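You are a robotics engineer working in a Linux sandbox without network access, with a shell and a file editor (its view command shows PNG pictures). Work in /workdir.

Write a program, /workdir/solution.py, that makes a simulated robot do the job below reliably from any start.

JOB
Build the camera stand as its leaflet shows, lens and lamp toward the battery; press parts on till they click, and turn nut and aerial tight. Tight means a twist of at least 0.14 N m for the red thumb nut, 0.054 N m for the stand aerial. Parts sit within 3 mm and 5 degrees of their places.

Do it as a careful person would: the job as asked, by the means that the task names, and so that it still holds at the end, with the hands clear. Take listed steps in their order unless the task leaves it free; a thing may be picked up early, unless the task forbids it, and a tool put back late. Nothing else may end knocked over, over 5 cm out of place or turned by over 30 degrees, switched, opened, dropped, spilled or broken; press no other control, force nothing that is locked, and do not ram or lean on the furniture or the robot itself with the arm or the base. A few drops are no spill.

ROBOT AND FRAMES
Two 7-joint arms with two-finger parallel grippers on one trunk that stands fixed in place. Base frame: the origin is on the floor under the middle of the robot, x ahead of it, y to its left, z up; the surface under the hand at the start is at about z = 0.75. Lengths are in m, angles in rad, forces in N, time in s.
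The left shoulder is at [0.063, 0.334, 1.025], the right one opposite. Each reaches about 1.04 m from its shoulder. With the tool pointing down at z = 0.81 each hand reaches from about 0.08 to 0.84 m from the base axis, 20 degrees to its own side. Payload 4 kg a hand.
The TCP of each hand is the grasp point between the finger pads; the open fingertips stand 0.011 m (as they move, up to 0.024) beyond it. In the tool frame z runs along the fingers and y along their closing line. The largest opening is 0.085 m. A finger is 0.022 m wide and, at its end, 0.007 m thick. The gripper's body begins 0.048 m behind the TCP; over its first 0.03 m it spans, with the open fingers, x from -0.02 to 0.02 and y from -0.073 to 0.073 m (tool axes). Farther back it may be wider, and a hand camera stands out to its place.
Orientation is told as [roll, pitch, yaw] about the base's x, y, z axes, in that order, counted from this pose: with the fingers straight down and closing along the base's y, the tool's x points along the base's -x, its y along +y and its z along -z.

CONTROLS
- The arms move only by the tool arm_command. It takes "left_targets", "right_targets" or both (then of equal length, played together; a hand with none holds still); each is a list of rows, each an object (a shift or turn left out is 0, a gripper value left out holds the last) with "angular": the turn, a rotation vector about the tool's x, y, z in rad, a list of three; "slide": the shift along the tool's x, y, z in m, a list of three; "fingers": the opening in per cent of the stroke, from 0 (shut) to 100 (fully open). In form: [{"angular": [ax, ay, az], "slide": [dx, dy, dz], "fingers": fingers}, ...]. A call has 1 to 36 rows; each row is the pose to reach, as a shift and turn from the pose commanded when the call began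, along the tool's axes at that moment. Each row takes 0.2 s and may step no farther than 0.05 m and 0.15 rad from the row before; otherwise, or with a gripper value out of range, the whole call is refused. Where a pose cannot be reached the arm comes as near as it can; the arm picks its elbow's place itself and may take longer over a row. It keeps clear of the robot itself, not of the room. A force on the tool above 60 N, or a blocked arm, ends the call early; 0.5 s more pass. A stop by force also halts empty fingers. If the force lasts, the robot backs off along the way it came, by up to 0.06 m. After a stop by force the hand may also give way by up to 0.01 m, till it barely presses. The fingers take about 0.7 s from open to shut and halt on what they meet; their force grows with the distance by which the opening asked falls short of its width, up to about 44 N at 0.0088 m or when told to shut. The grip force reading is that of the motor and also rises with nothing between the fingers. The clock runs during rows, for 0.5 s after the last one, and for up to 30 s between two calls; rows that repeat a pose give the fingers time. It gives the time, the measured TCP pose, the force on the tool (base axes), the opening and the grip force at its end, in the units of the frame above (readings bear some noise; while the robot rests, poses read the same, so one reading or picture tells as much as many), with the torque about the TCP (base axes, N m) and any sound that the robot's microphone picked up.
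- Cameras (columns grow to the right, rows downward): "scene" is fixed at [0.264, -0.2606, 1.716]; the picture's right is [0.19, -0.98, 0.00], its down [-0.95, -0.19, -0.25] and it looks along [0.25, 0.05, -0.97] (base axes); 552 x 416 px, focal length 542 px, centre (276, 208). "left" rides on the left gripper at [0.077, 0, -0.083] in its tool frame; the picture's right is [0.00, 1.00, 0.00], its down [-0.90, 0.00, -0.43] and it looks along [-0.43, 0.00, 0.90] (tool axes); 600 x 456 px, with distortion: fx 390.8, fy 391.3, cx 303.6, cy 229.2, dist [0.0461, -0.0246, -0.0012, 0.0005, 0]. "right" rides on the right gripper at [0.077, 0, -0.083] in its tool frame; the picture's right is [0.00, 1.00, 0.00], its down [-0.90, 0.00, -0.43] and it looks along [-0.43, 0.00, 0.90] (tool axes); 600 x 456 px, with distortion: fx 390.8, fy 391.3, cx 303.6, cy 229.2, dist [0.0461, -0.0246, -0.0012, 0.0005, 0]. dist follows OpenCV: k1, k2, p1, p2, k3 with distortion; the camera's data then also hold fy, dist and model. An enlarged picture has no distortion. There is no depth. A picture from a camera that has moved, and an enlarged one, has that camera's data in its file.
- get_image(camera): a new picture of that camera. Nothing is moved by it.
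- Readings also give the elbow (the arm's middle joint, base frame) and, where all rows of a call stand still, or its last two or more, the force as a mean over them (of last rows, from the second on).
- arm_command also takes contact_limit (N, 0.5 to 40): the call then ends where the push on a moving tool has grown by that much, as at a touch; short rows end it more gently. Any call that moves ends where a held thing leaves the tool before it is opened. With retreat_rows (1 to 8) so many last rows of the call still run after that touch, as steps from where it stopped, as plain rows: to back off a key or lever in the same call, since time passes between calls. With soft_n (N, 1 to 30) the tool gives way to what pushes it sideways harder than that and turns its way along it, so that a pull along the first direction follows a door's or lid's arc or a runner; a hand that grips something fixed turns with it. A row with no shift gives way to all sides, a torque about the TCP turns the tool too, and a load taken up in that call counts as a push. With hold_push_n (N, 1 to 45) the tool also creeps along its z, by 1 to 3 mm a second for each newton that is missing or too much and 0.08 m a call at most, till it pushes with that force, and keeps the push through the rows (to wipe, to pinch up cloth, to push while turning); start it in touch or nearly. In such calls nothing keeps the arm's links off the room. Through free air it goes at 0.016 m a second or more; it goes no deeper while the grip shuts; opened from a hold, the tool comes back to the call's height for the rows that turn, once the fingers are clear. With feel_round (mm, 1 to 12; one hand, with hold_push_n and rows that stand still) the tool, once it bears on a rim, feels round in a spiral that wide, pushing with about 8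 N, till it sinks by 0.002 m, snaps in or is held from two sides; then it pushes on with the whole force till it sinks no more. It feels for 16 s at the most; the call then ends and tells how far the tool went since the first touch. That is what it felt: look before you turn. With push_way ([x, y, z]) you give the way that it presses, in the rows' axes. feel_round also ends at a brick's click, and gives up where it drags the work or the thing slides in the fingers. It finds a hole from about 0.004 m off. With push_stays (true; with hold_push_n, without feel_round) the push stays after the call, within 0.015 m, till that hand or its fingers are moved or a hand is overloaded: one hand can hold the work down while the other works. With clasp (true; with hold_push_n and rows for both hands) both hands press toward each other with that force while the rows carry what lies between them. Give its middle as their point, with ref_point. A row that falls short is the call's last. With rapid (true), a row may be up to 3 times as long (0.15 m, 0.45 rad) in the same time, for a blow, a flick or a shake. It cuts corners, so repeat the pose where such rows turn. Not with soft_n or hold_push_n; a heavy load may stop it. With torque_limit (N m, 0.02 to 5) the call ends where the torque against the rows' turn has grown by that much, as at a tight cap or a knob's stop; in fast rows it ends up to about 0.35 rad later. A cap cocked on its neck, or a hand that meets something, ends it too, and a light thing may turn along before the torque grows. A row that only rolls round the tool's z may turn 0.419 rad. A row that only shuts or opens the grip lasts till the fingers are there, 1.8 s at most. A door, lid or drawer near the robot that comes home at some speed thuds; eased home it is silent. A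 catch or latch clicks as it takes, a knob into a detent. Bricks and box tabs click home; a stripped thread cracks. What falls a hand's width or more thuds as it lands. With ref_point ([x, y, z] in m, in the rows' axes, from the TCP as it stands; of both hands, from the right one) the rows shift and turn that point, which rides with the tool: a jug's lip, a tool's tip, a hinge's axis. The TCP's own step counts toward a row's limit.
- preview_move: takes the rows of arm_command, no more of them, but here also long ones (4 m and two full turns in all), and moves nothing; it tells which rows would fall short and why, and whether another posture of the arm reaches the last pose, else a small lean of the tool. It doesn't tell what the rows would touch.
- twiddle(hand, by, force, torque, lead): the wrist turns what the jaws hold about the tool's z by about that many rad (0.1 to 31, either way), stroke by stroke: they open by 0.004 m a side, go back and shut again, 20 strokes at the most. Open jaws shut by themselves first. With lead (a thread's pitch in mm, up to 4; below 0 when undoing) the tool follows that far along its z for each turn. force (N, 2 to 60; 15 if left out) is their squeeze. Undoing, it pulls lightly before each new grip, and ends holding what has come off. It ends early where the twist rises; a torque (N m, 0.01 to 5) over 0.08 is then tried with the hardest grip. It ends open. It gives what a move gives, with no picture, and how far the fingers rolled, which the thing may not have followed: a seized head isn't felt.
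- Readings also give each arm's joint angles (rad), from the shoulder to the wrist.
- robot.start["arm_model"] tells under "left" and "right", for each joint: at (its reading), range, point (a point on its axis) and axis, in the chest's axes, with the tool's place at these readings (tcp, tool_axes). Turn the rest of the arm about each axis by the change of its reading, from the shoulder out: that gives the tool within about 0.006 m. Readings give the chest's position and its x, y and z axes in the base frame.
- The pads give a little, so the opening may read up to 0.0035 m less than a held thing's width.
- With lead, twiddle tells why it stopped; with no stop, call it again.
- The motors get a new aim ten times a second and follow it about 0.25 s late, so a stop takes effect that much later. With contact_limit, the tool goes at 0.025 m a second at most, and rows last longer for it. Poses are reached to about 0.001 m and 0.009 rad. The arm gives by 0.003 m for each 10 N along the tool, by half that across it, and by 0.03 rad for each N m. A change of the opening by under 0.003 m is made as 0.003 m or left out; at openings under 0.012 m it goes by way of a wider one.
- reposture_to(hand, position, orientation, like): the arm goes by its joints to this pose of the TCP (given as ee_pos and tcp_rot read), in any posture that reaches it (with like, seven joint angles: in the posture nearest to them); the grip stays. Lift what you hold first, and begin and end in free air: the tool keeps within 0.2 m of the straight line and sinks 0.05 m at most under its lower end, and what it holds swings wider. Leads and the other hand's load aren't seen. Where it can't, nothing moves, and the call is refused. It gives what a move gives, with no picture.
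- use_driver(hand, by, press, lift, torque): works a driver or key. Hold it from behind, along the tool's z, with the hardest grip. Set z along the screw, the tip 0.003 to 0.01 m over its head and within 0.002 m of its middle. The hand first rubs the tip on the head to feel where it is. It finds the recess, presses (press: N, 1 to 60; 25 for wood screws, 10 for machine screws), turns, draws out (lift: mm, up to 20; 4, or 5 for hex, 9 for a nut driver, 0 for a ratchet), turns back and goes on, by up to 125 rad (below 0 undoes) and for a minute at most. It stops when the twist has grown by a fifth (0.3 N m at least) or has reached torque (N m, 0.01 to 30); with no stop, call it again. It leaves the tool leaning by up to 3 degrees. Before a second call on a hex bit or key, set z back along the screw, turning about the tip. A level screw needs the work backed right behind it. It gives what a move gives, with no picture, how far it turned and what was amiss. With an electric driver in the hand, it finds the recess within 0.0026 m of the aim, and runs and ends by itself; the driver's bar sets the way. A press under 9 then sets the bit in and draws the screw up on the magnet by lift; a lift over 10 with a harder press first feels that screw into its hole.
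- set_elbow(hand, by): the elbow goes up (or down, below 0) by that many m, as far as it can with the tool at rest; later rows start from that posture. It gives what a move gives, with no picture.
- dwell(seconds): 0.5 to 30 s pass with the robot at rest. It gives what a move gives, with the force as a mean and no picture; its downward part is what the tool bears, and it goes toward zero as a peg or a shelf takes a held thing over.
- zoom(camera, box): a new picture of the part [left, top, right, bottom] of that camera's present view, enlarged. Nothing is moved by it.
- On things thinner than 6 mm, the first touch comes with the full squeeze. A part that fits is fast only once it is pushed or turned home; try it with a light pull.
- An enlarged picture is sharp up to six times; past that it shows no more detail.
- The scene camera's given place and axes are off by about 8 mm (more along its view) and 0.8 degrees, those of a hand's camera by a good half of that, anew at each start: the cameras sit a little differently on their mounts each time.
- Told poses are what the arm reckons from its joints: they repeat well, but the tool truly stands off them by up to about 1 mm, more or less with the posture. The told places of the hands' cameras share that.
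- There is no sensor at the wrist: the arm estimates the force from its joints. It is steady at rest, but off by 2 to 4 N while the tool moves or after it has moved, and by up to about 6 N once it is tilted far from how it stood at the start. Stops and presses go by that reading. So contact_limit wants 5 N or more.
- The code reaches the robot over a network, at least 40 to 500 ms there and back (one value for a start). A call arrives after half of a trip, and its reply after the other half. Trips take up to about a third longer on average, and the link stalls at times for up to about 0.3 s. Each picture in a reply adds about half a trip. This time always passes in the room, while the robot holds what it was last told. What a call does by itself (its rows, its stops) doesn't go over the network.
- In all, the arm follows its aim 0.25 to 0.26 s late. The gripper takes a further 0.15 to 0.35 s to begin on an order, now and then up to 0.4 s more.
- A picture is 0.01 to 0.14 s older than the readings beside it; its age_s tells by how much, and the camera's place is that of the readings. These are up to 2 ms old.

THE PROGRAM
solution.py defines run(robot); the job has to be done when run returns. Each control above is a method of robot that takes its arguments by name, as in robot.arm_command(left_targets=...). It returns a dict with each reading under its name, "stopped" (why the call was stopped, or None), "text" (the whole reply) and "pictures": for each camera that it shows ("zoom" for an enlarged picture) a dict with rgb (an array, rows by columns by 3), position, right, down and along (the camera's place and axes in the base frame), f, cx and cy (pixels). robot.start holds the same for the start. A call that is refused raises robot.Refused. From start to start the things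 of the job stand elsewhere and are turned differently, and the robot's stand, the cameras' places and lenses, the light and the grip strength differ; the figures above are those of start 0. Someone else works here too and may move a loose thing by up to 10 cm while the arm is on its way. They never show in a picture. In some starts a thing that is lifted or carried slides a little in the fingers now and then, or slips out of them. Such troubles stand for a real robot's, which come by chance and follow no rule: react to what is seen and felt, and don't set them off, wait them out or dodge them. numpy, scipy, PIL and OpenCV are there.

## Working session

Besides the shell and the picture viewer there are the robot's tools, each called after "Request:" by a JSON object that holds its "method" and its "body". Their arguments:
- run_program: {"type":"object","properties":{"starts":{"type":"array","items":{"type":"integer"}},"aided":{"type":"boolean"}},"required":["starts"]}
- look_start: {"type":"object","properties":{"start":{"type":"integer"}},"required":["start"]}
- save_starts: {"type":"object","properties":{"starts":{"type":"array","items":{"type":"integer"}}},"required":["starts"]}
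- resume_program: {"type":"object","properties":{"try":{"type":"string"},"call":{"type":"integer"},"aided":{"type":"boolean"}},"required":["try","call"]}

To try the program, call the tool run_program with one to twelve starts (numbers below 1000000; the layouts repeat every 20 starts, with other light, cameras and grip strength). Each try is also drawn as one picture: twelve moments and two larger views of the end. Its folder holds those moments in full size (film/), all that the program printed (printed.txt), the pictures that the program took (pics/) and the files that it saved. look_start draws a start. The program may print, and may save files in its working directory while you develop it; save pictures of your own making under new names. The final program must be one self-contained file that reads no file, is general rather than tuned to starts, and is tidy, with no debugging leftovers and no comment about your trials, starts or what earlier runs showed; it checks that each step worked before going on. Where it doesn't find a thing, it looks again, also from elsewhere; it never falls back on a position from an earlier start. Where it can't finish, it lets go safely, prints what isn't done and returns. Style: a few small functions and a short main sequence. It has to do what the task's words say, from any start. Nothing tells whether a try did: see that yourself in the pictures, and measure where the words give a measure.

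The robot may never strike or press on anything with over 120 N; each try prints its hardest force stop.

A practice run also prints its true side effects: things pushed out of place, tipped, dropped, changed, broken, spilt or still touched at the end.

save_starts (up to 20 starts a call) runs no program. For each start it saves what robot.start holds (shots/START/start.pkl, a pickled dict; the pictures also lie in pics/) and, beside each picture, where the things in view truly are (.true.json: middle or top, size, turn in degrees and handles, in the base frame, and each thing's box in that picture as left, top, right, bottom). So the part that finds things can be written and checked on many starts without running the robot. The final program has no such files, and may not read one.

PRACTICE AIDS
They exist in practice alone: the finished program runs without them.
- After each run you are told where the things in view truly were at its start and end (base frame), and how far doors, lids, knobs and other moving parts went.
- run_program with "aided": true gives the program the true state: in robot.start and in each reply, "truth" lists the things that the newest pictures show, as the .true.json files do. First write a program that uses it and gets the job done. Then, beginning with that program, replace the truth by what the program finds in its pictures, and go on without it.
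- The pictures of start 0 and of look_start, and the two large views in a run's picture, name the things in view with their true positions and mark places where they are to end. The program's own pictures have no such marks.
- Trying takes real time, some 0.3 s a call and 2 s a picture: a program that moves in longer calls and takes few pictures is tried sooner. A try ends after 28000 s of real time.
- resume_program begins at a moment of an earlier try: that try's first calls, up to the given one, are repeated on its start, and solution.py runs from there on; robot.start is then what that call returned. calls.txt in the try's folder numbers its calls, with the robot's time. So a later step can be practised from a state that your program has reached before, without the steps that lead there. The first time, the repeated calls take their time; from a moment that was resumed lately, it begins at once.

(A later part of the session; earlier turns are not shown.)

```bash
cd /workdir && cat src/1_*.py src/2_*.py src/3_*.py
```

```text
import collections
import functools
import itertools

import cv2
import numpy as np
from scipy import ndimage
from scipy.spatial.transform import Rotation

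# ---------------------------------------------------------------- geometry
# Poses are 4 x 4 matrices. Lengths are in millimetres throughout; only the calls to the robot use metres.

TABLE = 750.0
inv = np.linalg.inv


def pose(shift=(0, 0, 0), turn=(0, 0, 0)):
    T = np.eye(4)
    T[:3, :3] = cv2.Rodrigues(np.array(turn, float))[0]
    T[:3, 3] = shift
    return T


def at(x=0.0, y=0.0, z=0.0):
    return pose((x, y, z))


def rx(degrees):
    return pose(turn=(np.radians(degrees), 0, 0))


def ry(degrees):
    return pose(turn=(0, np.radians(degrees), 0))


def rz(degrees):
    return pose(turn=(0, 0, np.radians(degrees)))


def turn_of(T):
    return Rotation.from_matrix(T[:3, :3]).as_rotvec()


def apply(T, points):
    """The points (n x 3) as seen from outside the frame T, or outside each of a stack of frames."""
    return points @ np.swapaxes(T[..., :3, :3], -1, -2) + T[..., None, :3, 3]


def unit(v):
    return v / np.maximum(np.linalg.norm(v, axis=-1, keepdims=True), 1e-12)


def gap(A, B):
    """The distance (mm) and the angle (degrees) between two poses."""
    return np.linalg.norm(A[:3, 3] - B[:3, 3]), np.degrees(np.linalg.norm(turn_of(inv(A) @ B)))


def wrap(angle):
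    return (angle + np.pi) % (2 * np.pi) - np.pi


def heading(T):
    """The compass direction (rad) of a tool's closing line."""
    return np.arctan2(-T[0, 1], T[1, 1])


HERE = np.eye(4)
DOWN = ry(180)


# ---------------------------------------------------------------- shapes

def rect(width, depth):
    return np.array([[1, -1], [1, 1], [-1, 1], [-1, -1]]) * [width / 2, depth / 2]


def ring(diameter, sides=24):
    angles = (np.arange(sides) + 0.5) * 2 * np.pi / sides
    return np.c_[np.cos(angles), np.sin(angles)] * diameter / 2


class Solid:
    """A convex body between a lower and an upper outline. A very thin one is a mark drawn on a face."""

    def __init__(self, lower, upper, z0, z1, colour, place, bevel=0.0):
        self.moved = lambda T: Solid(lower, upper, z0, z1, colour, T @ place, bevel)
        count = len(lower)
        low, high = apply(place, np.c_[lower, [z0] * count]), apply(place, np.c_[upper, [z1] * count])
        next_low, next_high = np.roll(low, -1, 0), np.roll(high, -1, 0)
        up, side = np.tile(place[:3, 2], (count, 1)), unit(np.cross(next_low - low, high - low))
        self.flat, self.colour, self.bevel, self.corners = z1 - z0 < 1, colour, bevel, np.r_[low, high]
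        self.normals = np.r_[side, up[:1], -up[:1]]
        self.offsets = (self.normals * np.r_[low, high[:1], low[:1]]).sum(1)
        self.edges = [(high, next_high, up, up, True)] if self.flat else [
            (high, next_high, side, up, count < 13 or side[0] @ up[0] < 0.3),
            (low, next_low, side, -up, count < 13 or side[0] @ up[0] > -0.3),
            (low, high, np.roll(side, 1, 0), side, count < 9)]

    def entry(self, points, rays):
        """How far each ray runs until it enters the body; infinity where it misses."""
        rate = rays @ self.normals.T + 1e-9
        run = (self.offsets - 0.05 - points @ self.normals.T) / rate
        enter, leave = np.where(rate < 0, run, -1e4).max(1), np.where(rate >= 0, run, 1e4).min(1)
        return np.where(leave > np.maximum(enter, 0.2), enter, np.inf)


def box(width, depth, z0, z1, colour=None, place=HERE, bevel=0.7):
    return Solid(rect(width, depth), rect(width, depth), z0, z1, colour, place, bevel)


def rod(lower, upper, z0, z1, colour=None, place=HERE, sides=24):
    return Solid(ring(lower, sides), ring(upper, sides), z0, z1, colour, place)


def mark(outline, place, colour=None):
    return Solid(outline, outline, -0.5, 0.06, colour, place)


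class Shape:
    """Solids and marks, with sample points along all their edges."""

    def __init__(self, *pieces, spacing=1.5):
        self.pieces = pieces
        self.solids = [piece for piece in pieces if not piece.flat]
        self.corners = np.vstack([solid.corners for solid in self.solids])
        self.middle = (self.corners.min(0) + self.corners.max(0)) / 2
        samples = []
        for piece in pieces:
            for starts, ends, first, second, sharp in piece.edges:
                for a, b, n1, n2 in zip(starts, ends, first, second):
                    count = max(1, int(np.linalg.norm(b - a) / spacing))
                    samples += [np.r_[a + (i + 0.5) / count * (b - a), unit(b - a), n1, n2, piece.bevel, sharp]
                                for i in range(count)]
        self.samples = np.array(samples)

    def hides(self, points, eye):
        rays, reach = unit(eye - points), np.linalg.norm(eye - points, axis=1)
        return np.any([solid.entry(points, rays) < reach for solid in self.solids], axis=0)

    def contour(self, eye):
        """The edge points that show from the eye, and the edges' directions there."""
        points, along, n1, n2, bevel, sharp = np.split(self.samples, [3, 6, 9, 12, 13], axis=1)
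        rays = unit(eye - points)
        front1, front2 = (rays * n1).sum(1) > 0, (rays * n2).sum(1) > 0
        rim = front1 != front2
        shown = rim | (front1 & front2 & (sharp[:, 0] > 0))
        shown[shown] = ~self.hides(points[shown], eye)
        out, across = n1 + n2, unit(np.cross(rays, along))
        across *= np.sign((across * out).sum(1))[:, None]
        rounded = points + bevel * (np.where(rim[:, None], across, unit(out)) - out)
        return rounded[shown], along[shown]

    def rest(self, turned):
        """The pose of the shape, turned so, with its middle over the origin and its lowest point at z = 0."""
        corners = apply(turned, self.corners)
        low, high = corners.min(0), corners.max(0)
        return at(-(low[0] + high[0]) / 2, -(low[1] + high[1]) / 2, -low[2]) @ turned

    def from_above(self, T, places):
        """The height and colour that the shape, at pose T, shows over each of the places (n x 2)."""
        starts = apply(inv(T), np.c_[places, np.full(len(places), 2000.0)])
        runs = np.array([piece.entry(starts, np.tile(-T[2, :3], (len(places), 1))) for piece in self.pieces])
        return 2000 - runs.min(0), np.array([piece.colour for piece in self.pieces])[runs.argmin(0)]


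# Each part stands upright in its own frame: the origin is in its underside and its front looks along -y.
FRONT, BACK = rx(90), rx(-90)
SHAPES = {
    "foot": Shape(box(100, 60, 0, 1.2), box(150, 110, 1.2, 20, "dark", bevel=3),
                  box(36, 36, 20, 40, "dark", at(0, 20)), mark(rect(27.5, 27.5), at(0, 20, 40), "dark"),
                  box(48.8, 24.8, 20, 36, "dark", at(0, -36)), mark(rect(43.5, 19.6), at(0, -36, 36), "dark"),
                  rod(5.6, 5.6, 20, 27.6, None, at(58, -36)), spacing=2.5),
    "battery": Shape(box(40, 16, 0, 48, "blue", bevel=1), mark(rect(32, 20.4), at(0, -8, 31.8) @ FRONT, "light"),
                     mark(rect(32, 20.4), at(0, 8, 31.8) @ BACK, "light")),
    "aerial": Shape(rod(12.6, 12.6, 0, 12, None), rod(12.3, 12.7, 12, 31, "dark"), rod(12.7, 8.7, 31, 71, "dark"),
                    rod(8.7, 7, 71, 74.7, "dark")),
    "column": Shape(box(24, 24, 0, 85, "light"), box(14, 14, 85, 94, "light"), rod(6, 6, 94, 109, "light")),
    "bridge": Shape(box(164, 30, 0, 10, "dark"), mark(rect(14.7, 14.7), at(0, 0, 10)),
                    box(17.6, 10.4, 10, 18.7, "light", at(-58)), box(17.6, 10.4, 10, 18.7, "light", at(58))),
    "nut": Shape(rod(17.5, 17.5, 0, 3.4, "red"), rod(26.6, 26.6, 3.4, 14, "red", sides=12),
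                 mark(ring(6.6), at(0, 0, 14)), spacing=1),
    "camera": Shape(box(42, 30, 0, 10, "white"), box(42, 30, 10, 32, "white"), box(42, 30, 32, 48, "white"),
                    rod(24.7, 24.7, 0, 7, "dark", at(0, -15, 27) @ FRONT),
                    mark(ring(4.3), at(0, 0, 47.9)), mark(ring(6.7), at(13, 6, 48), "dark"),
                    mark(rect(19.5, 12), rx(180), "dark")),
    "lamp": Shape(box(50, 32.8, 0, 11, "dark", at(0, -4.4), bevel=1), box(50, 24, 11, 51.7, "dark", bevel=1),
                  *[box(3.4, 8.8, 11, 46, "dark", at(x, -16.4), bevel=0.5) for x in (-23.2, 23.2)],
                  *[box(4.4, 3.3, 11, 44, "dark", at(x, -19), bevel=0.5) for x in (-19.3, 19.3)],
                  mark(rect(38, 34), at(0, -12.2, 31.7) @ FRONT, "light"), mark(rect(19.5, 12), rx(180), "dark")),
    "filter": Shape(box(41.9, 4.2, 0, 53.7, "orange", bevel=0.5)),
    "microphone": Shape(rod(3.4, 3.4, 1, 14, None), rod(13, 13, 14, 40, "light"), rod(14, 20.8, 40, 43.2, "dark"),
                        rod(20.8, 20.8, 43.2, 56.4, "dark"), rod(20.8, 16, 56.4, 59.6, "dark"), spacing=1),
    "rack": Shape(box(180, 40, 0, 20, "light"), spacing=3),
}


# ---------------------------------------------------------------- pictures

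MOUNT = at(77.5, -0.9, -83.5) @ ry(-25.47) @ rz(90)


def fingertip(opening):
    """How far the fingertips stand beyond the TCP."""
    return np.sqrt(57.0 ** 2 - (opening / 2 - 5.5) ** 2) - 32.5


def hand_boxes(opening):
    """The hand as boxes in the tool frame: width, depth, lowest z, highest z, and x, y of the middle."""
    tip, half = fingertip(opening), opening / 2
    boxes = [(40, 84, -100, -48, 0, 0), (76, 76, -260, -98, 0, 0), (24, 38, -118, -81, -44, 0),
             (36, 32, -113, -83, 79, 0), (40, 90, -162, -141, 57, 0), (110, 110, -360, -260, 0, 0)]
    for side in (-1, 1):
        boxes += [(22, 7, tip - 38, tip, 0, side * (half + 3.5)), (20, 7, tip - 42, tip - 6, 0, side * (half + 10.5)),
                  (30, 31, tip - 60, tip - 39, 0, side * (half + 16.5)), (40, 50, -90, tip - 60, 0, side * 49)]
    return boxes


class View:
    """A picture from the hand camera, free of distortion. `correction` takes the told camera pose to the true one."""

    correction = HERE

    def __init__(self, picture, opening):
        self.rgb, self.f, self.centre = picture["rgb"], picture["f"], np.array([picture["cx"], picture["cy"]])
        if "dist" in picture:
            lens = np.array([[self.f, 0, picture["cx"]], [0, picture["fy"], picture["cy"]], [0, 0, 1]])
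            ideal = np.array([[self.f, 0, picture["cx"]], [0, self.f, picture["cy"]], [0, 0, 1]])
            maps = cv2.initUndistortRectifyMap(lens, np.array(picture["dist"]), None, ideal,
                                               self.rgb.shape[1::-1], cv2.CV_32FC1)
            self.rgb = cv2.remap(self.rgb, *maps, cv2.INTER_LINEAR, borderMode=cv2.BORDER_REPLICATE)
        axes = Rotation.from_matrix(np.array([picture["right"], picture["down"], picture["along"]]).T)
        self.told = pose(1000 * np.array(picture["position"]), axes.as_rotvec())
        self.tool = self.told @ inv(MOUNT)
        self.tone = cv2.GaussianBlur(np.log(self.rgb.astype(np.float32) + 25), (0, 0), 0.8)
        self.fingers = Shape(*[box(w + 2, d + 2, z0, z1 + 1, place=at(x, y))
                               for w, d, z0, z1, x, y in hand_boxes(opening)[6:]], spacing=1e3)

    @property
    def camera(self):
        return self.told @ View.correction

    def pixels(self, seen):
        """Where points given in the camera's frame fall in the picture."""
        return self.centre + self.f * seen[..., :2] / np.maximum(seen[..., 2:], 1)

    def apart(self, points, others):
        """How far (mm) the points seem to lie from the others at the most, across the line of sight."""
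        seen, moved = apply(inv(self.camera), points), apply(inv(self.camera), others)
        return np.linalg.norm(np.cross(unit(seen), moved), axis=1).max()

    def within(self, pixels):
        return ((pixels > 3) & (pixels < np.array(self.rgb.shape[1::-1]) - 4)).all(-1)

    def unhidden(self, load):
        """An image that is 0 where the fingers or their load (points in the tool frame) are in the way, else 1."""
        image = np.ones(self.rgb.shape[:2], np.uint8)
        for points in [solid.corners for solid in self.fingers.solids] + [*load]:
            outline = cv2.convexHull(self.pixels(apply(inv(MOUNT @ View.correction), points)).astype(np.int32))
            cv2.fillConvexPoly(image, outline, 0)
        return cv2.erode(image, np.ones((15, 15), np.uint8))

    def nearest_edges(self, pixels, normals, reach):
        """For each pixel the offset of the likeliest edge along its normal, and that edge's contrast."""
        steps = np.arange(-reach - 2, reach + 3)
        profile = 0
        for aside in (-2, 0, 2):
            line = (pixels + aside * normals[:, ::-1] * [1, -1])[:, None] + steps[:, None] * normals[:, None]
            profile = profile + cv2.remap(self.tone, line.astype(np.float32), None, cv2.INTER_LINEAR,
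                                          borderMode=cv2.BORDER_REPLICATE) / 3
        slope, steps = np.linalg.norm(profile[:, 2:] - profile[:, :-2], axis=2), steps[2:-2]
        before, here, after = slope[:, :-2], slope[:, 1:-1], slope[:, 2:]
        merit = np.where((here >= before) & (here > after), here / (here + 0.15), 0) * np.exp(-(steps / reach) ** 2)
        best = np.arange(len(pixels)), merit.argmax(1)
        bend = np.minimum(before[best] - 2 * here[best] + after[best], -1e-6)
        offsets = steps[best[1]] + np.clip((before[best] - after[best]) / bend / 2, -0.5, 0.5)
        return offsets, np.where(merit[best] > 0, here[best], 0)

    def match(self, shape, T, reach, blockers=()):
        """Pairs the shape's contour with edges in the picture up to `reach` mm off.

        Gives the contour points (camera frame), the way each is measured, how far off it is (mm) and the contrast.
        """
        camera = self.camera
        points, along = shape.contour((inv(T) @ camera)[:3, 3])
        into = inv(camera) @ T
        seen = apply(into, points)
        shown = self.within(self.pixels(seen))
        for other, place in [(self.fingers, self.tool), *blockers]:
            eye = (inv(place) @ camera)[:3, 3]
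            shown[shown] = ~other.hides(apply(inv(place) @ T, points[shown]), eye)
        if not shown.any():
            return np.zeros((0, 3)), np.zeros((0, 3)), np.zeros(0), np.zeros(0)
        seen, along = seen[shown], along[shown] @ into[:3, :3].T
        normals = unit(self.pixels(seen + 0.1 * along) - self.pixels(seen))[:, ::-1] * [1, -1]
        scale = self.f / seen[:, 2]
        offsets, contrast = self.nearest_edges(self.pixels(seen), normals, max(2, round(reach * scale.mean())))
        ways = np.c_[normals, -(normals * seen[:, :2]).sum(1) / seen[:, 2]]
        return seen, ways, offsets / scale, contrast


ON_TABLE = (30, 30, 0.01, 0.01, 0.01, 500)
IN_HAND = (6, 0.3, 6, 3, 150, 3)
IN_SEAT = (1, 1, 4, 15, 15, 30)
FROM_AFAR = (8, 6, 4, 3, 2, 1.5)
FINE = (3, 2, 1.5, 1, 0.7, 0.7)
COARSE = (6, 4) + FINE


def fit(views, shape, T, freedom=ON_TABLE, frame=None, reaches=FINE, blockers=(), calibrate=False):
    """Moves the pose T until the shape's contour lies on the edges in all views.

    `freedom` is how far it may be expected to shift (mm) and turn (mrad) along the axes of `frame`.
    With `calibrate` the camera's place on the hand is fitted too. Gives the pose and the share of contour found.
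    """
    frame = pose(T[:3, 3]) if frame is None else frame
    stiffness = np.diag(0.2 / np.r_[freedom, (5, 5, 5, 8, 8, 8) if calibrate else [1e-6] * 6] ** 2)
    first, mounted, total, found = T, View.correction, np.zeros(12), 0.0
    for reach in reaches:
        slopes, misses, contrasts = [], [], []
        for view in views:
            seen, ways, off, contrast = view.match(shape, T, reach, blockers)
            into = inv(frame) @ view.camera
            local, local_ways = apply(into, seen), ways @ into[:3, :3].T
            slopes.append(np.c_[local_ways, np.cross(local, local_ways) / 1000, -ways, -np.cross(seen, ways) / 1000])
            misses.append(off)
            contrasts.append(contrast)
        J, miss, contrast = np.vstack(slopes), np.concatenate(misses), np.concatenate(contrasts)
        if len(miss) < 30:
            return first, 0.0
        step = np.zeros(12)
        for _ in range(5):
            weight = (contrast / (contrast + 0.1)) ** 2 / (1 + (3 * (miss - J @ step) / reach) ** 2) ** 2
            step = np.linalg.solve(J.T @ (J * weight[:, None]) + stiffness, J.T @ (weight * miss) - stiffness @ total)
        total += step
        T = frame @ pose(total[:3], total[3:6] / 1000) @ inv(frame) @ first
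        if calibrate:
            View.correction = mounted @ pose(total[6:9], total[9:] / 1000)
        found = np.mean(np.minimum(contrast / 0.08, 1) ** 2 * (np.abs(miss - J @ step) < 0.6 * reach))
    return T, found


def best_fit(views, shape, guesses, *arguments, **options):
    return max((fit(views, shape, guess, *arguments, **options) for guess in guesses), key=lambda result: result[1])


def held_pose(view, shape, T, pads):
    """The pose of a part that was at T between the pads and may have slid down or swung since, and the share found."""
    T, found = fit([view], shape, T, IN_HAND, pads, COARSE)
    for turns in ((0, 7, -7, 15, -15), (25, -25, 40, -40, 60, -60), (0, 7, -7, 15, -15)):
        if found < 0.8:
            guesses = [at(z=-drop) @ pads @ ry(turn) @ inv(pads) @ T for turn in turns for drop in (-4, 0, 4, 9, 15)]
            other, share = best_fit([view], shape, guesses, IN_HAND, pads, COARSE)
            T, found = (other, share) if share > found + 0.1 else (T, found)
    return T, found
```

```bash
cd /workdir && cat src/4_*.py src/5_*.py
```

```text
# ---------------------------------------------------------------- finding things

CELL, CORNER, MAP = 2.5, np.array([100.0, -850.0]), (360, 460)
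PLACES = CORNER + CELL * np.moveaxis(np.indices(MAP), 0, -1)
WORKPLACE = (np.abs(PLACES - [500, -310]) < [320, 440]).all(-1)

# The least and the most brightness, red over green and green over blue (logarithms), against the table top.
COLOURS = {
    "wood": ((-1.1, -0.08, -0.22), (0.6, 0.08, 0.22)),
    "dark": ((-4.0, -0.27, -0.65), (-0.1, -0.03, -0.2)),
    "light": ((-0.6, -0.27, -0.65), (2.0, -0.05, -0.27)),
    "white": ((0.0, -0.27, -0.65), (2.0, -0.05, -0.3)),
    "blue": ((-4.0, -2.0, -2.0), (2.0, -0.21, -0.58)),
    "red": ((-4.0, 0.5, -1.0), (2.0, 3.0, 1.0)),
    "orange": ((-1.3, 0.12, -0.1), (2.0, 0.45, 2.0)),
}
# How each thing can lie, the likeliest way first, and after what turn (degrees) an upright thing looks the same.
SIDES = [rx(90), HERE, rx(-90), ry(90), ry(-90), rx(180)]
RESTS = {
    "stand": [HERE], "rack": [HERE], "bridge": [HERE, rx(180), rx(90)], "battery": [rx(90), HERE, ry(90), rx(180)],
    "camera": SIDES, "lamp": SIDES, "nut": [HERE, rx(180), ry(90)], "column": [HERE, ry(90)],
    "microphone": [ry(82)], "filter": [HERE, rx(90)], "aerial": [HERE, ry(90)],
}
SAME_AFTER = {"rack": 180, "bridge": 180, "filter": 180, "battery": 180, "column": 90, "nut": 30, "aerial": 30,
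              "microphone": 30}
IN_RACK = {"filter": 4.0, "aerial": 4.0}


def cells(points):
    """The map's row and column under each point."""
    index = np.clip(np.round((points[..., :2] - CORNER) / CELL).astype(int), 0, np.array(MAP) - 1)
    return index[..., 0], index[..., 1]


def disc(radius):
    return cv2.getStructuringElement(cv2.MORPH_ELLIPSE, (2 * round(radius / CELL) + 1,) * 2)


def footprint(points):
    """A map that is 1 inside the points' outline."""
    outline = cv2.convexHull(np.stack(cells(points)[::-1], -1).astype(np.int32))
    return cv2.fillConvexPoly(np.zeros(MAP, np.uint8), outline, 1)


def corners(name, T):
    return apply(T, SHAPES[name].corners)


def middle(name, T):
    """The middle of the upright box round a thing."""
    points = corners(name, T)
    return (points.min(0) + points.max(0)) / 2


def rests(name):
    return [SHAPES[name].rest(turned) for turned in RESTS[name]]


def alternatives(name, T):
    """All the ways in which a thing may lie where it seems to lie, square to the pose T."""
    level = T[:3, np.abs(T[2, :3]).argmin()]
    spot = pose((*middle(name, T)[:2], TABLE), (0, 0, np.arctan2(level[1], level[0])))
    found = [T]
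    for rest, yaw in itertools.product(rests(name), (0, 90, 180, 270)):
        if not any(alike(name, spot @ rz(yaw) @ rest, other) for other in found):
            found.append(spot @ rz(yaw) @ rest)
    return found


def alike(name, A, B):
    """Whether a thing looks the same in both attitudes."""
    between, period = inv(A) @ B, SAME_AFTER.get(name, 360)
    return between[2, 2] > 0.9 and abs((np.degrees(heading(between)) + period / 2) % period - period / 2) < 20


def turned_like(name, T, like):
    """Of the poses in which an upright thing looks the same as in T, the one that is turned most like `like`."""
    turns = range(0, 360, SAME_AFTER.get(name, 360) if T[2, 2] > 0.9 else 360)
    return min((T @ rz(turn) for turn in turns), key=lambda other: gap(other, like)[1])


def blockers(name, T, things):
    """The other things that may hide some of a thing, as shapes with their poses."""
    return [(SHAPES[other], place) for other, place in things.items()
            if other != name and np.linalg.norm(middle(other, place)[:2] - middle(name, T)[:2]) < 130]


def template(shape, T, count=110):
    """Points on the upper side of a shape and points round it, each with the shape's colour nearest to it."""
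    span = np.abs(apply(T, shape.corners)[:, :2]).max() + 8
    places = np.stack(np.meshgrid(*[np.arange(-span, span)] * 2), -1)
    heights, colours = [grid.reshape(places.shape[:2]) for grid in shape.from_above(T, places.reshape(-1, 2))]
    depth = ndimage.distance_transform_edt(heights > 0)
    inner = (depth > min(2.5, 0.6 * depth.max())) & np.isin(colours, list(COLOURS))
    outer = np.abs(ndimage.distance_transform_edt(heights <= 0) - 5) < 1
    nearest = tuple(ndimage.distance_transform_edt(~inner, return_distances=False, return_indices=True))
    points, colours = np.dstack([places, heights[nearest] - 1.5]), colours[nearest]
    picks = [tuple(np.random.default_rng(0).permutation(np.argwhere(part))[:count].T) for part in (inner, outer)]
    return [(points[pick], colours[pick]) for pick in picks]


class Survey:
    """Pictures of the table from several sides, laid over each other in level planes.

    `covered` is where no table top shows, `beyond` the wide part of that: the leaflet and what lies off the table.
    """

    def __init__(self, views, load=(), beyond=True):
        self.views, self.planes = views, {}
        self.seen, tones = [view.unhidden(load) for view in views], []
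        for view, seen in zip(views, self.seen):
            red, green, blue = cv2.split(np.log(cv2.GaussianBlur(view.rgb.astype(np.float32), (0, 0), 0.7) + 6))
            tones.append(cv2.merge([green, red - green, green - blue]) * seen[..., None])
        centre = (np.abs(PLACES - [460, -300]) < [220, 280]).all(-1)
        laid = np.vstack([self.lay(view, tone, 0)[centre] for view, tone in zip(views, tones)])
        table = np.median(laid[laid[:, 0] > 0], axis=0)
        self.masks = {name: [cv2.inRange(tone - table, *limits) & seen for tone, seen in zip(tones, self.seen)]
                      for name, limits in COLOURS.items()}
        patches = ndimage.label(ndimage.binary_opening(self.share("wood", 0) > 0.3, iterations=2))[0]
        self.covered = patches != np.bincount(patches[patches > 0], minlength=2).argmax()
        wide = cv2.morphologyEx(self.covered.astype(np.uint8), cv2.MORPH_OPEN, disc(75))
        self.beyond = ndimage.binary_dilation(wide, np.ones((3, 3)), 10, self.covered) & beyond

    @staticmethod
    def lay(view, image, height):
        """The image as it falls on the map at that height above the table."""
        lens = np.array([[view.f, 0, view.centre[0]], [0, view.f, view.centre[1]], [0, 0, 1]])
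        grid = np.array([[0, CELL, CORNER[0]], [CELL, 0, CORNER[1]], [0, 0, TABLE + height], [0, 0, 1]])
        return cv2.warpPerspective(image, lens @ inv(view.camera)[:3] @ grid, MAP[::-1],
                                   flags=cv2.INTER_NEAREST | cv2.WARP_INVERSE_MAP)

    def share(self, colour, height):
        """A map of the share of the pictures that show the colour at that height."""
        height = 3 * round(height / 3)
        if (colour, height) not in self.planes:
            shown, seen = [sum(self.lay(view, image, height) for view, image in zip(self.views, images))
                           for images in (self.masks[colour], self.seen)]
            self.planes[colour, height] = (shown / np.maximum(seen, 2)).astype(np.float32)
        return self.planes[colour, height]

    def likeness(self, groups, places, yaws):
        """How well (0 to 1) the pictures suit a template at each of the places, turned by its yaw."""
        cos, sin = np.cos(yaws), np.sin(yaws)
        inner, outer = [[(colour, z, cells(places + np.c_[cos * x - sin * y, sin * x + cos * y]))
                         for (x, y, z), colour in zip(points, colours)] for points, colours in groups]
        lacking = [1 - self.share(colour, z)[cell] for colour, z, cell in inner]
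        going_on = [(self.share(colour, z)[cell] + 1 - self.share("wood", z)[cell]) / 2 for colour, z, cell in outer]
        return (1 - np.sqrt(np.mean(np.square(lacking), axis=0))) * (1 - np.sqrt(np.mean(np.square(going_on), axis=0)))

    def candidates(self, name, rest, free, count):
        """The likeliest poses of a thing that rests so, somewhere on the free cells, each after its likeness."""
        groups = template(SHAPES[name], rest)
        (points, colours), found = groups[0], []
        central = np.linalg.norm(points[:, :2], axis=1).argsort()[:5]
        plausible = np.mean([self.share(colours[i], points[i, 2]) for i in central], axis=0) > 0.2
        period = SAME_AFTER.get(name, 360) if abs(rest[2, 2]) > 0.9 else 360
        turns, spots = np.radians(np.arange(0, period, 10)), PLACES[free & plausible]
        places, yaws = np.repeat(spots, len(turns), axis=0), np.tile(turns, len(spots))
        best = np.argsort(-self.likeness([(p[:10], c[:10]) for p, c in groups], places, yaws))[:4000]
        places, yaws = np.repeat(places[best], 3, axis=0), (yaws[best, None] + np.radians([-3.3, 0, 3.3])).ravel()
        scores = self.likeness(groups, places, yaws)
        while len(found) < count and scores.max(initial=0) > 0.15:
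            best = scores.argmax()
            found.append((scores[best], pose((*places[best], TABLE), (0, 0, yaws[best])) @ rest))
            alike = np.abs((np.degrees(yaws - yaws[best]) + period / 2) % period - period / 2) < max(period / 5, 16)
            scores[alike & (np.linalg.norm(places - places[best], axis=1) < 30)] = 0
        return found

    def options(self, name, things):
        """Likely poses of a thing among the other things, each after its likeness."""
        taken = {other: footprint(corners(other, T)) > 0 for other, T in things.items()}
        free = WORKPLACE & ~ndimage.binary_dilation(self.beyond, iterations=2) & ~np.any([*taken.values()], axis=0)
        ways = [(rest, free) for rest in rests(name)]
        if name in IN_RACK and "rack" in things:
            ways.insert(0, (at(z=IN_RACK[name]) @ ways[0][0], taken["rack"]))
        found = [(likeness * (0.75 if rank else 1), T) for rank, (rest, area) in enumerate(ways)
                 for likeness, T in self.candidates(name, rest, area, 3 if rank else 12)]
        return [option for option in found if option[0] > 0.6 * max(likeness for likeness, _ in found)]

    def find(self, name, things, last=None):
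        """The pose of a thing among the other things, or None. Its `last` pose is tried with the rest."""
        best, best_merit = None, 0.22
        for likeness, T in self.options(name, things) + ([] if last is None else [(0.35, last)]):
            T, found = fit(self.views, SHAPES[name], T, reaches=FROM_AFAR, blockers=blockers(name, T, things))
            if found * np.sqrt(likeness) > best_merit:
                best, best_merit = T, found * np.sqrt(likeness)
        return best

    def right_edge(self):
        """The y of the table's right edge, behind which a wall stands."""
        rows = (PLACES[:, 0, 0] > 300) & (PLACES[:, 0, 0] < 650)
        return CORNER[1] + CELL * np.percentile(self.covered[rows].argmin(1), 30)

    def clutter(self, things):
        """A map of how high everything else stands. What is wide counts as a leaflet that leans back."""
        standing = self.covered.astype(np.uint8)
        for name, T in things.items():
            standing[cv2.dilate(footprint(corners(name, T)), disc(25 if name == "stand" else 10)) > 0] = 0
        standing = cv2.morphologyEx(standing, cv2.MORPH_OPEN, disc(5)) > 0
        heights = np.zeros(MAP, np.float32)
        for height in range(12, 130, 9):
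            heights[standing] = height
            standing &= self.share("wood", height) < 0.1
        slope = np.minimum(12 + 1.55 * CELL * ndimage.distance_transform_edt(self.beyond), 280)
        return np.where(self.beyond, slope, heights).astype(np.float32)


# ---------------------------------------------------------------- the arm

def turns_zyz(R):
    return np.arctan2(R[..., 1, 2], R[..., 0, 2]), np.arccos(np.clip(R[..., 2, 2], -1, 1)), \
        np.arctan2(R[..., 2, 1], -R[..., 2, 0])


def joint_places(start, side):
    return 1000 * (np.array(start["arm_model"][side]["point"]) + start["chest position"])


class Reach:
    """The right arm's inverse kinematics, for a row of elbow places."""

    SWIVELS = np.radians(np.arange(-60, 61, 15))

    def __init__(self, start):
        model, joints = start["arm_model"]["right"], joint_places(start, "right")
        self.shoulder, self.limits = joints[1], np.array(model["range"])
        self.upper, self.fore = np.linalg.norm(joints[3] - joints[1]), np.linalg.norm(joints[5] - joints[3])
        self.hand = 1000 * np.linalg.norm(np.array(model["tcp"]) - model["point"][5])
        self.straight, self.wall = np.array(model["tool_axes"]).T, -600.0
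        for axis, angle in list(zip(model["axis"], model["at"]))[::-1]:
            self.straight = pose(turn=-angle * np.array(axis))[:3, :3] @ self.straight

    def postures(self, tools):
        """Joint angles (poses x swivels x 7) and how much room each posture leaves (rad, below 0 if out of reach)."""
        line = tools[:, :3, 3] - self.hand * tools[:, :3, 2] - self.shoulder
        span, line = np.linalg.norm(line, axis=1)[:, None], unit(line)[:, None]
        bend = np.arccos(np.clip((span ** 2 - self.upper ** 2 - self.fore ** 2) / (2 * self.upper * self.fore), -1, 1))
        rise = np.arctan2(self.fore * np.sin(bend), self.upper + self.fore * np.cos(bend))[..., None]
        up = unit([0, 0, 1] - line * line[..., 2:])
        out = np.cos(self.SWIVELS)[:, None] * up + np.sin(self.SWIVELS)[:, None] * np.cross(line, up)
        upper = np.cos(rise) * line + np.sin(rise) * out
        hinge = np.cross(out, line)
        fore = unit(span[..., None] * line - self.upper * upper)
        q1, q2, q3 = turns_zyz(np.stack([np.cross(hinge, upper), hinge, upper], -1))
        q5, q6, q7 = turns_zyz(np.stack([np.cross(hinge, fore), hinge, fore], -2)
                               @ (tools[:, None, :3, :3] @ self.straight.T))
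        back = np.abs(q3) > 2
        q1, q2, q3 = np.where(back, wrap(q1 + np.pi), q1), np.where(back, -q2, q2), np.where(back, wrap(q3 + np.pi), q3)
        angles = np.stack([q1, q2, -q3, bend + 0 * q1, -q5, q6, -q7], -1)
        room = np.minimum(angles - self.limits[:, 0], self.limits[:, 1] - angles).min(-1)
        aside = self.shoulder[1] + np.minimum(span * line[..., 1], self.upper * upper[..., 1] - 30) - self.wall
        room = np.minimum.reduce([room, q6 - 0.1, bend - 0.2 + 0 * q1, 2.2 - np.abs(q5), (aside - 55) / 150])
        return angles, np.minimum(room, 0.5) - 0.25 * self.SWIVELS ** 2

    def room(self, *stages):
        """The room left along each of several moves; every stage is a stack with one pose per move."""
        angles, rooms = zip(*[self.postures(np.array(stage)) for stage in stages])
        rolls = np.array(angles)[..., 6]
        return np.where(np.ptp(rolls, axis=0) < 2, np.min(rooms, axis=0), -1).max(1)

    def drawn_in(self, T):
        """The pose, drawn toward the shoulder if the arm would have to stretch out for it."""
        line = T[:3, 3] - self.hand * T[:3, 2] - self.shoulder
        most = np.sqrt(max((self.upper + self.fore - 12) ** 2 - line[2] ** 2, 0))
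        return at(*unit(line[:2]) * min(0, most - np.linalg.norm(line[:2]))) @ T

    def posture(self, *tools):
        """The best joint angles for the first pose, given that the others are to follow."""
        angles, rooms = self.postures(np.array(tools))
        return angles[0, rooms.min(0).argmax()]


def glide(A, B, spin=None, stride=45.0, twist=0.14):
    """Poses along the straight way from A to B, turning by `spin` (rad) about the upright."""
    spin = wrap(heading(B) - heading(A)) if spin is None else spin
    rest = turn_of(inv(A) @ pose(turn=(0, 0, -spin)) @ B)
    shift = B[:3, 3] - A[:3, 3]
    count = int(max(np.linalg.norm(shift) / stride, (abs(spin) + np.linalg.norm(rest)) / twist)) + 1
    path = []
    for share in np.arange(1, count + 1) / count:
        T = pose(turn=(0, 0, share * spin)) @ A @ pose(turn=share * rest)
        T[:3, 3] = A[:3, 3] + share * shift
        path.append(T)
    return path


def upright(T):
    """The tool pose T with the fingers turned straight down."""
    return pose(T[:3, 3], (0, 0, heading(T))) @ DOWN


class Trouble(Exception):
    """Something is not as it should be."""


class Arm:
    """One arm with its gripper and camera."""

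    def __init__(self, robot, side):
        self.robot, self.side, self.reply, self.clicked = robot, side, robot.start, False
        self.lens, self.shoulder = robot.start["pictures"][side], joint_places(robot.start, side)[1]

    def reading(self, name):
        return np.array(self.reply[f"{self.side}_{name}"])

    @property
    def tool(self):
        turn = Rotation.from_euler("xyz", self.reading("tcp_rot")).as_rotvec()
        return pose(1000 * self.reading("ee_pos"), turn) @ DOWN

    @property
    def opening(self):
        return 1000 * float(self.reading("gripper_width"))

    def call(self, control, **arguments):
        try:
            self.reply = getattr(self.robot, control)(**arguments)
        except self.robot.Refused as refusal:
            raise Trouble(f"{control} was refused ({refusal})") from None
        self.clicked |= "snap" in str(self.reply.get("heard"))
        return self.reply["stopped"]

    def rows(self, rows, **options):
        return self.call("arm_command", **{f"{self.side}_targets": rows}, **options)

    def follow(self, path, **options):
        """Runs through the poses; gives the reason if it was stopped on the way."""
        for first in range(0, len(path), 18):
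            steps = inv(self.tool) @ np.array(glide(self.tool, path[first]) + path[first + 1:first + 18])
            stopped = self.rows([{"slide": (step[:3, 3] / 1000).tolist(), "angular": turn_of(step).tolist()}
                                 for step in steps], **options)
            if stopped:
                return stopped
        return None

    def move(self, *path):
        """Goes through the poses in free air."""
        stopped = self.follow([T for A, B in zip([self.tool, *path], path) for T in glide(A, B)] + [path[-1]])
        if stopped:
            raise Trouble(f"the arm was stopped ({stopped})")

    def trim(self, T):
        """Takes out what is left of the offset from T, down to the arm's own step."""
        for _ in range(3):
            if np.abs(self.tool[:3, 3] - T[:3, 3]).max() > 0.6 or gap(self.tool, T)[1] > 0.55:
                self.move(T)

    def feel(self, T, stride=2.0, limit=7):
        """Goes slowly toward T, but only until it touches something."""
        return self.follow(glide(self.tool, T, stride=stride) + [T], contact_limit=limit)

    def push(self, force, lean=0.22, **options):
        """Pushes straight down. The aim leans toward the shoulder, since the arm gives outward under the load."""
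        way = unit(np.r_[lean * unit(self.shoulder[:2] - self.tool[:2, 3]), -1])
        self.rows([{}] * 8, hold_push_n=force, push_way=(way @ self.tool[:3, :3]).tolist(), **options)

    def twiddle(self, by, lead, torque):
        """Turns what the fingers hold along its thread; gives the angle turned and the reason if it was stopped."""
        stopped = self.call("twiddle", hand=self.side, by=by, lead=lead if by > 0 else -lead, torque=torque)
        return abs(self.reply["fingers rolled"]), stopped

    def rise(self, height):
        self.move(at(z=height) @ self.tool)

    def reposture(self, T, angles):
        orientation = Rotation.from_matrix((T @ DOWN)[:3, :3]).as_euler("xyz")
        self.call("reposture_to", hand=self.side, position=(T[:3, 3] / 1000).tolist(),
                  orientation=orientation.tolist(), like=angles.tolist())

    def open(self, opening):
        self.rows([{"fingers": float(np.clip(opening / 0.85, 0, 100))}])

    def picture(self):
        return View(self.robot.get_image(camera=self.side)["pictures"][self.side], self.opening)

    def close_up(self, points, margin=10.0):
        """An enlarged picture of the points with a margin (mm) round them."""
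        seen = apply(inv(self.tool @ MOUNT @ View.correction), points)
        depth = np.maximum(seen[:, 2:], 30)
        pixels = [self.lens["cx"], self.lens["cy"]] + self.lens["f"] * seen[:, :2] / depth
        size = np.array(self.lens["rgb"].shape[1::-1])
        border = margin * self.lens["f"] / depth.mean()
        low = np.clip(pixels.min(0) - border, 0, size - 80)
        high = np.clip(pixels.max(0) + border, low + 80, size)
        reply = self.robot.zoom(camera=self.side, box=[int(value) for value in (*low, *high)])
        return View(reply["pictures"]["zoom"], self.opening)
```

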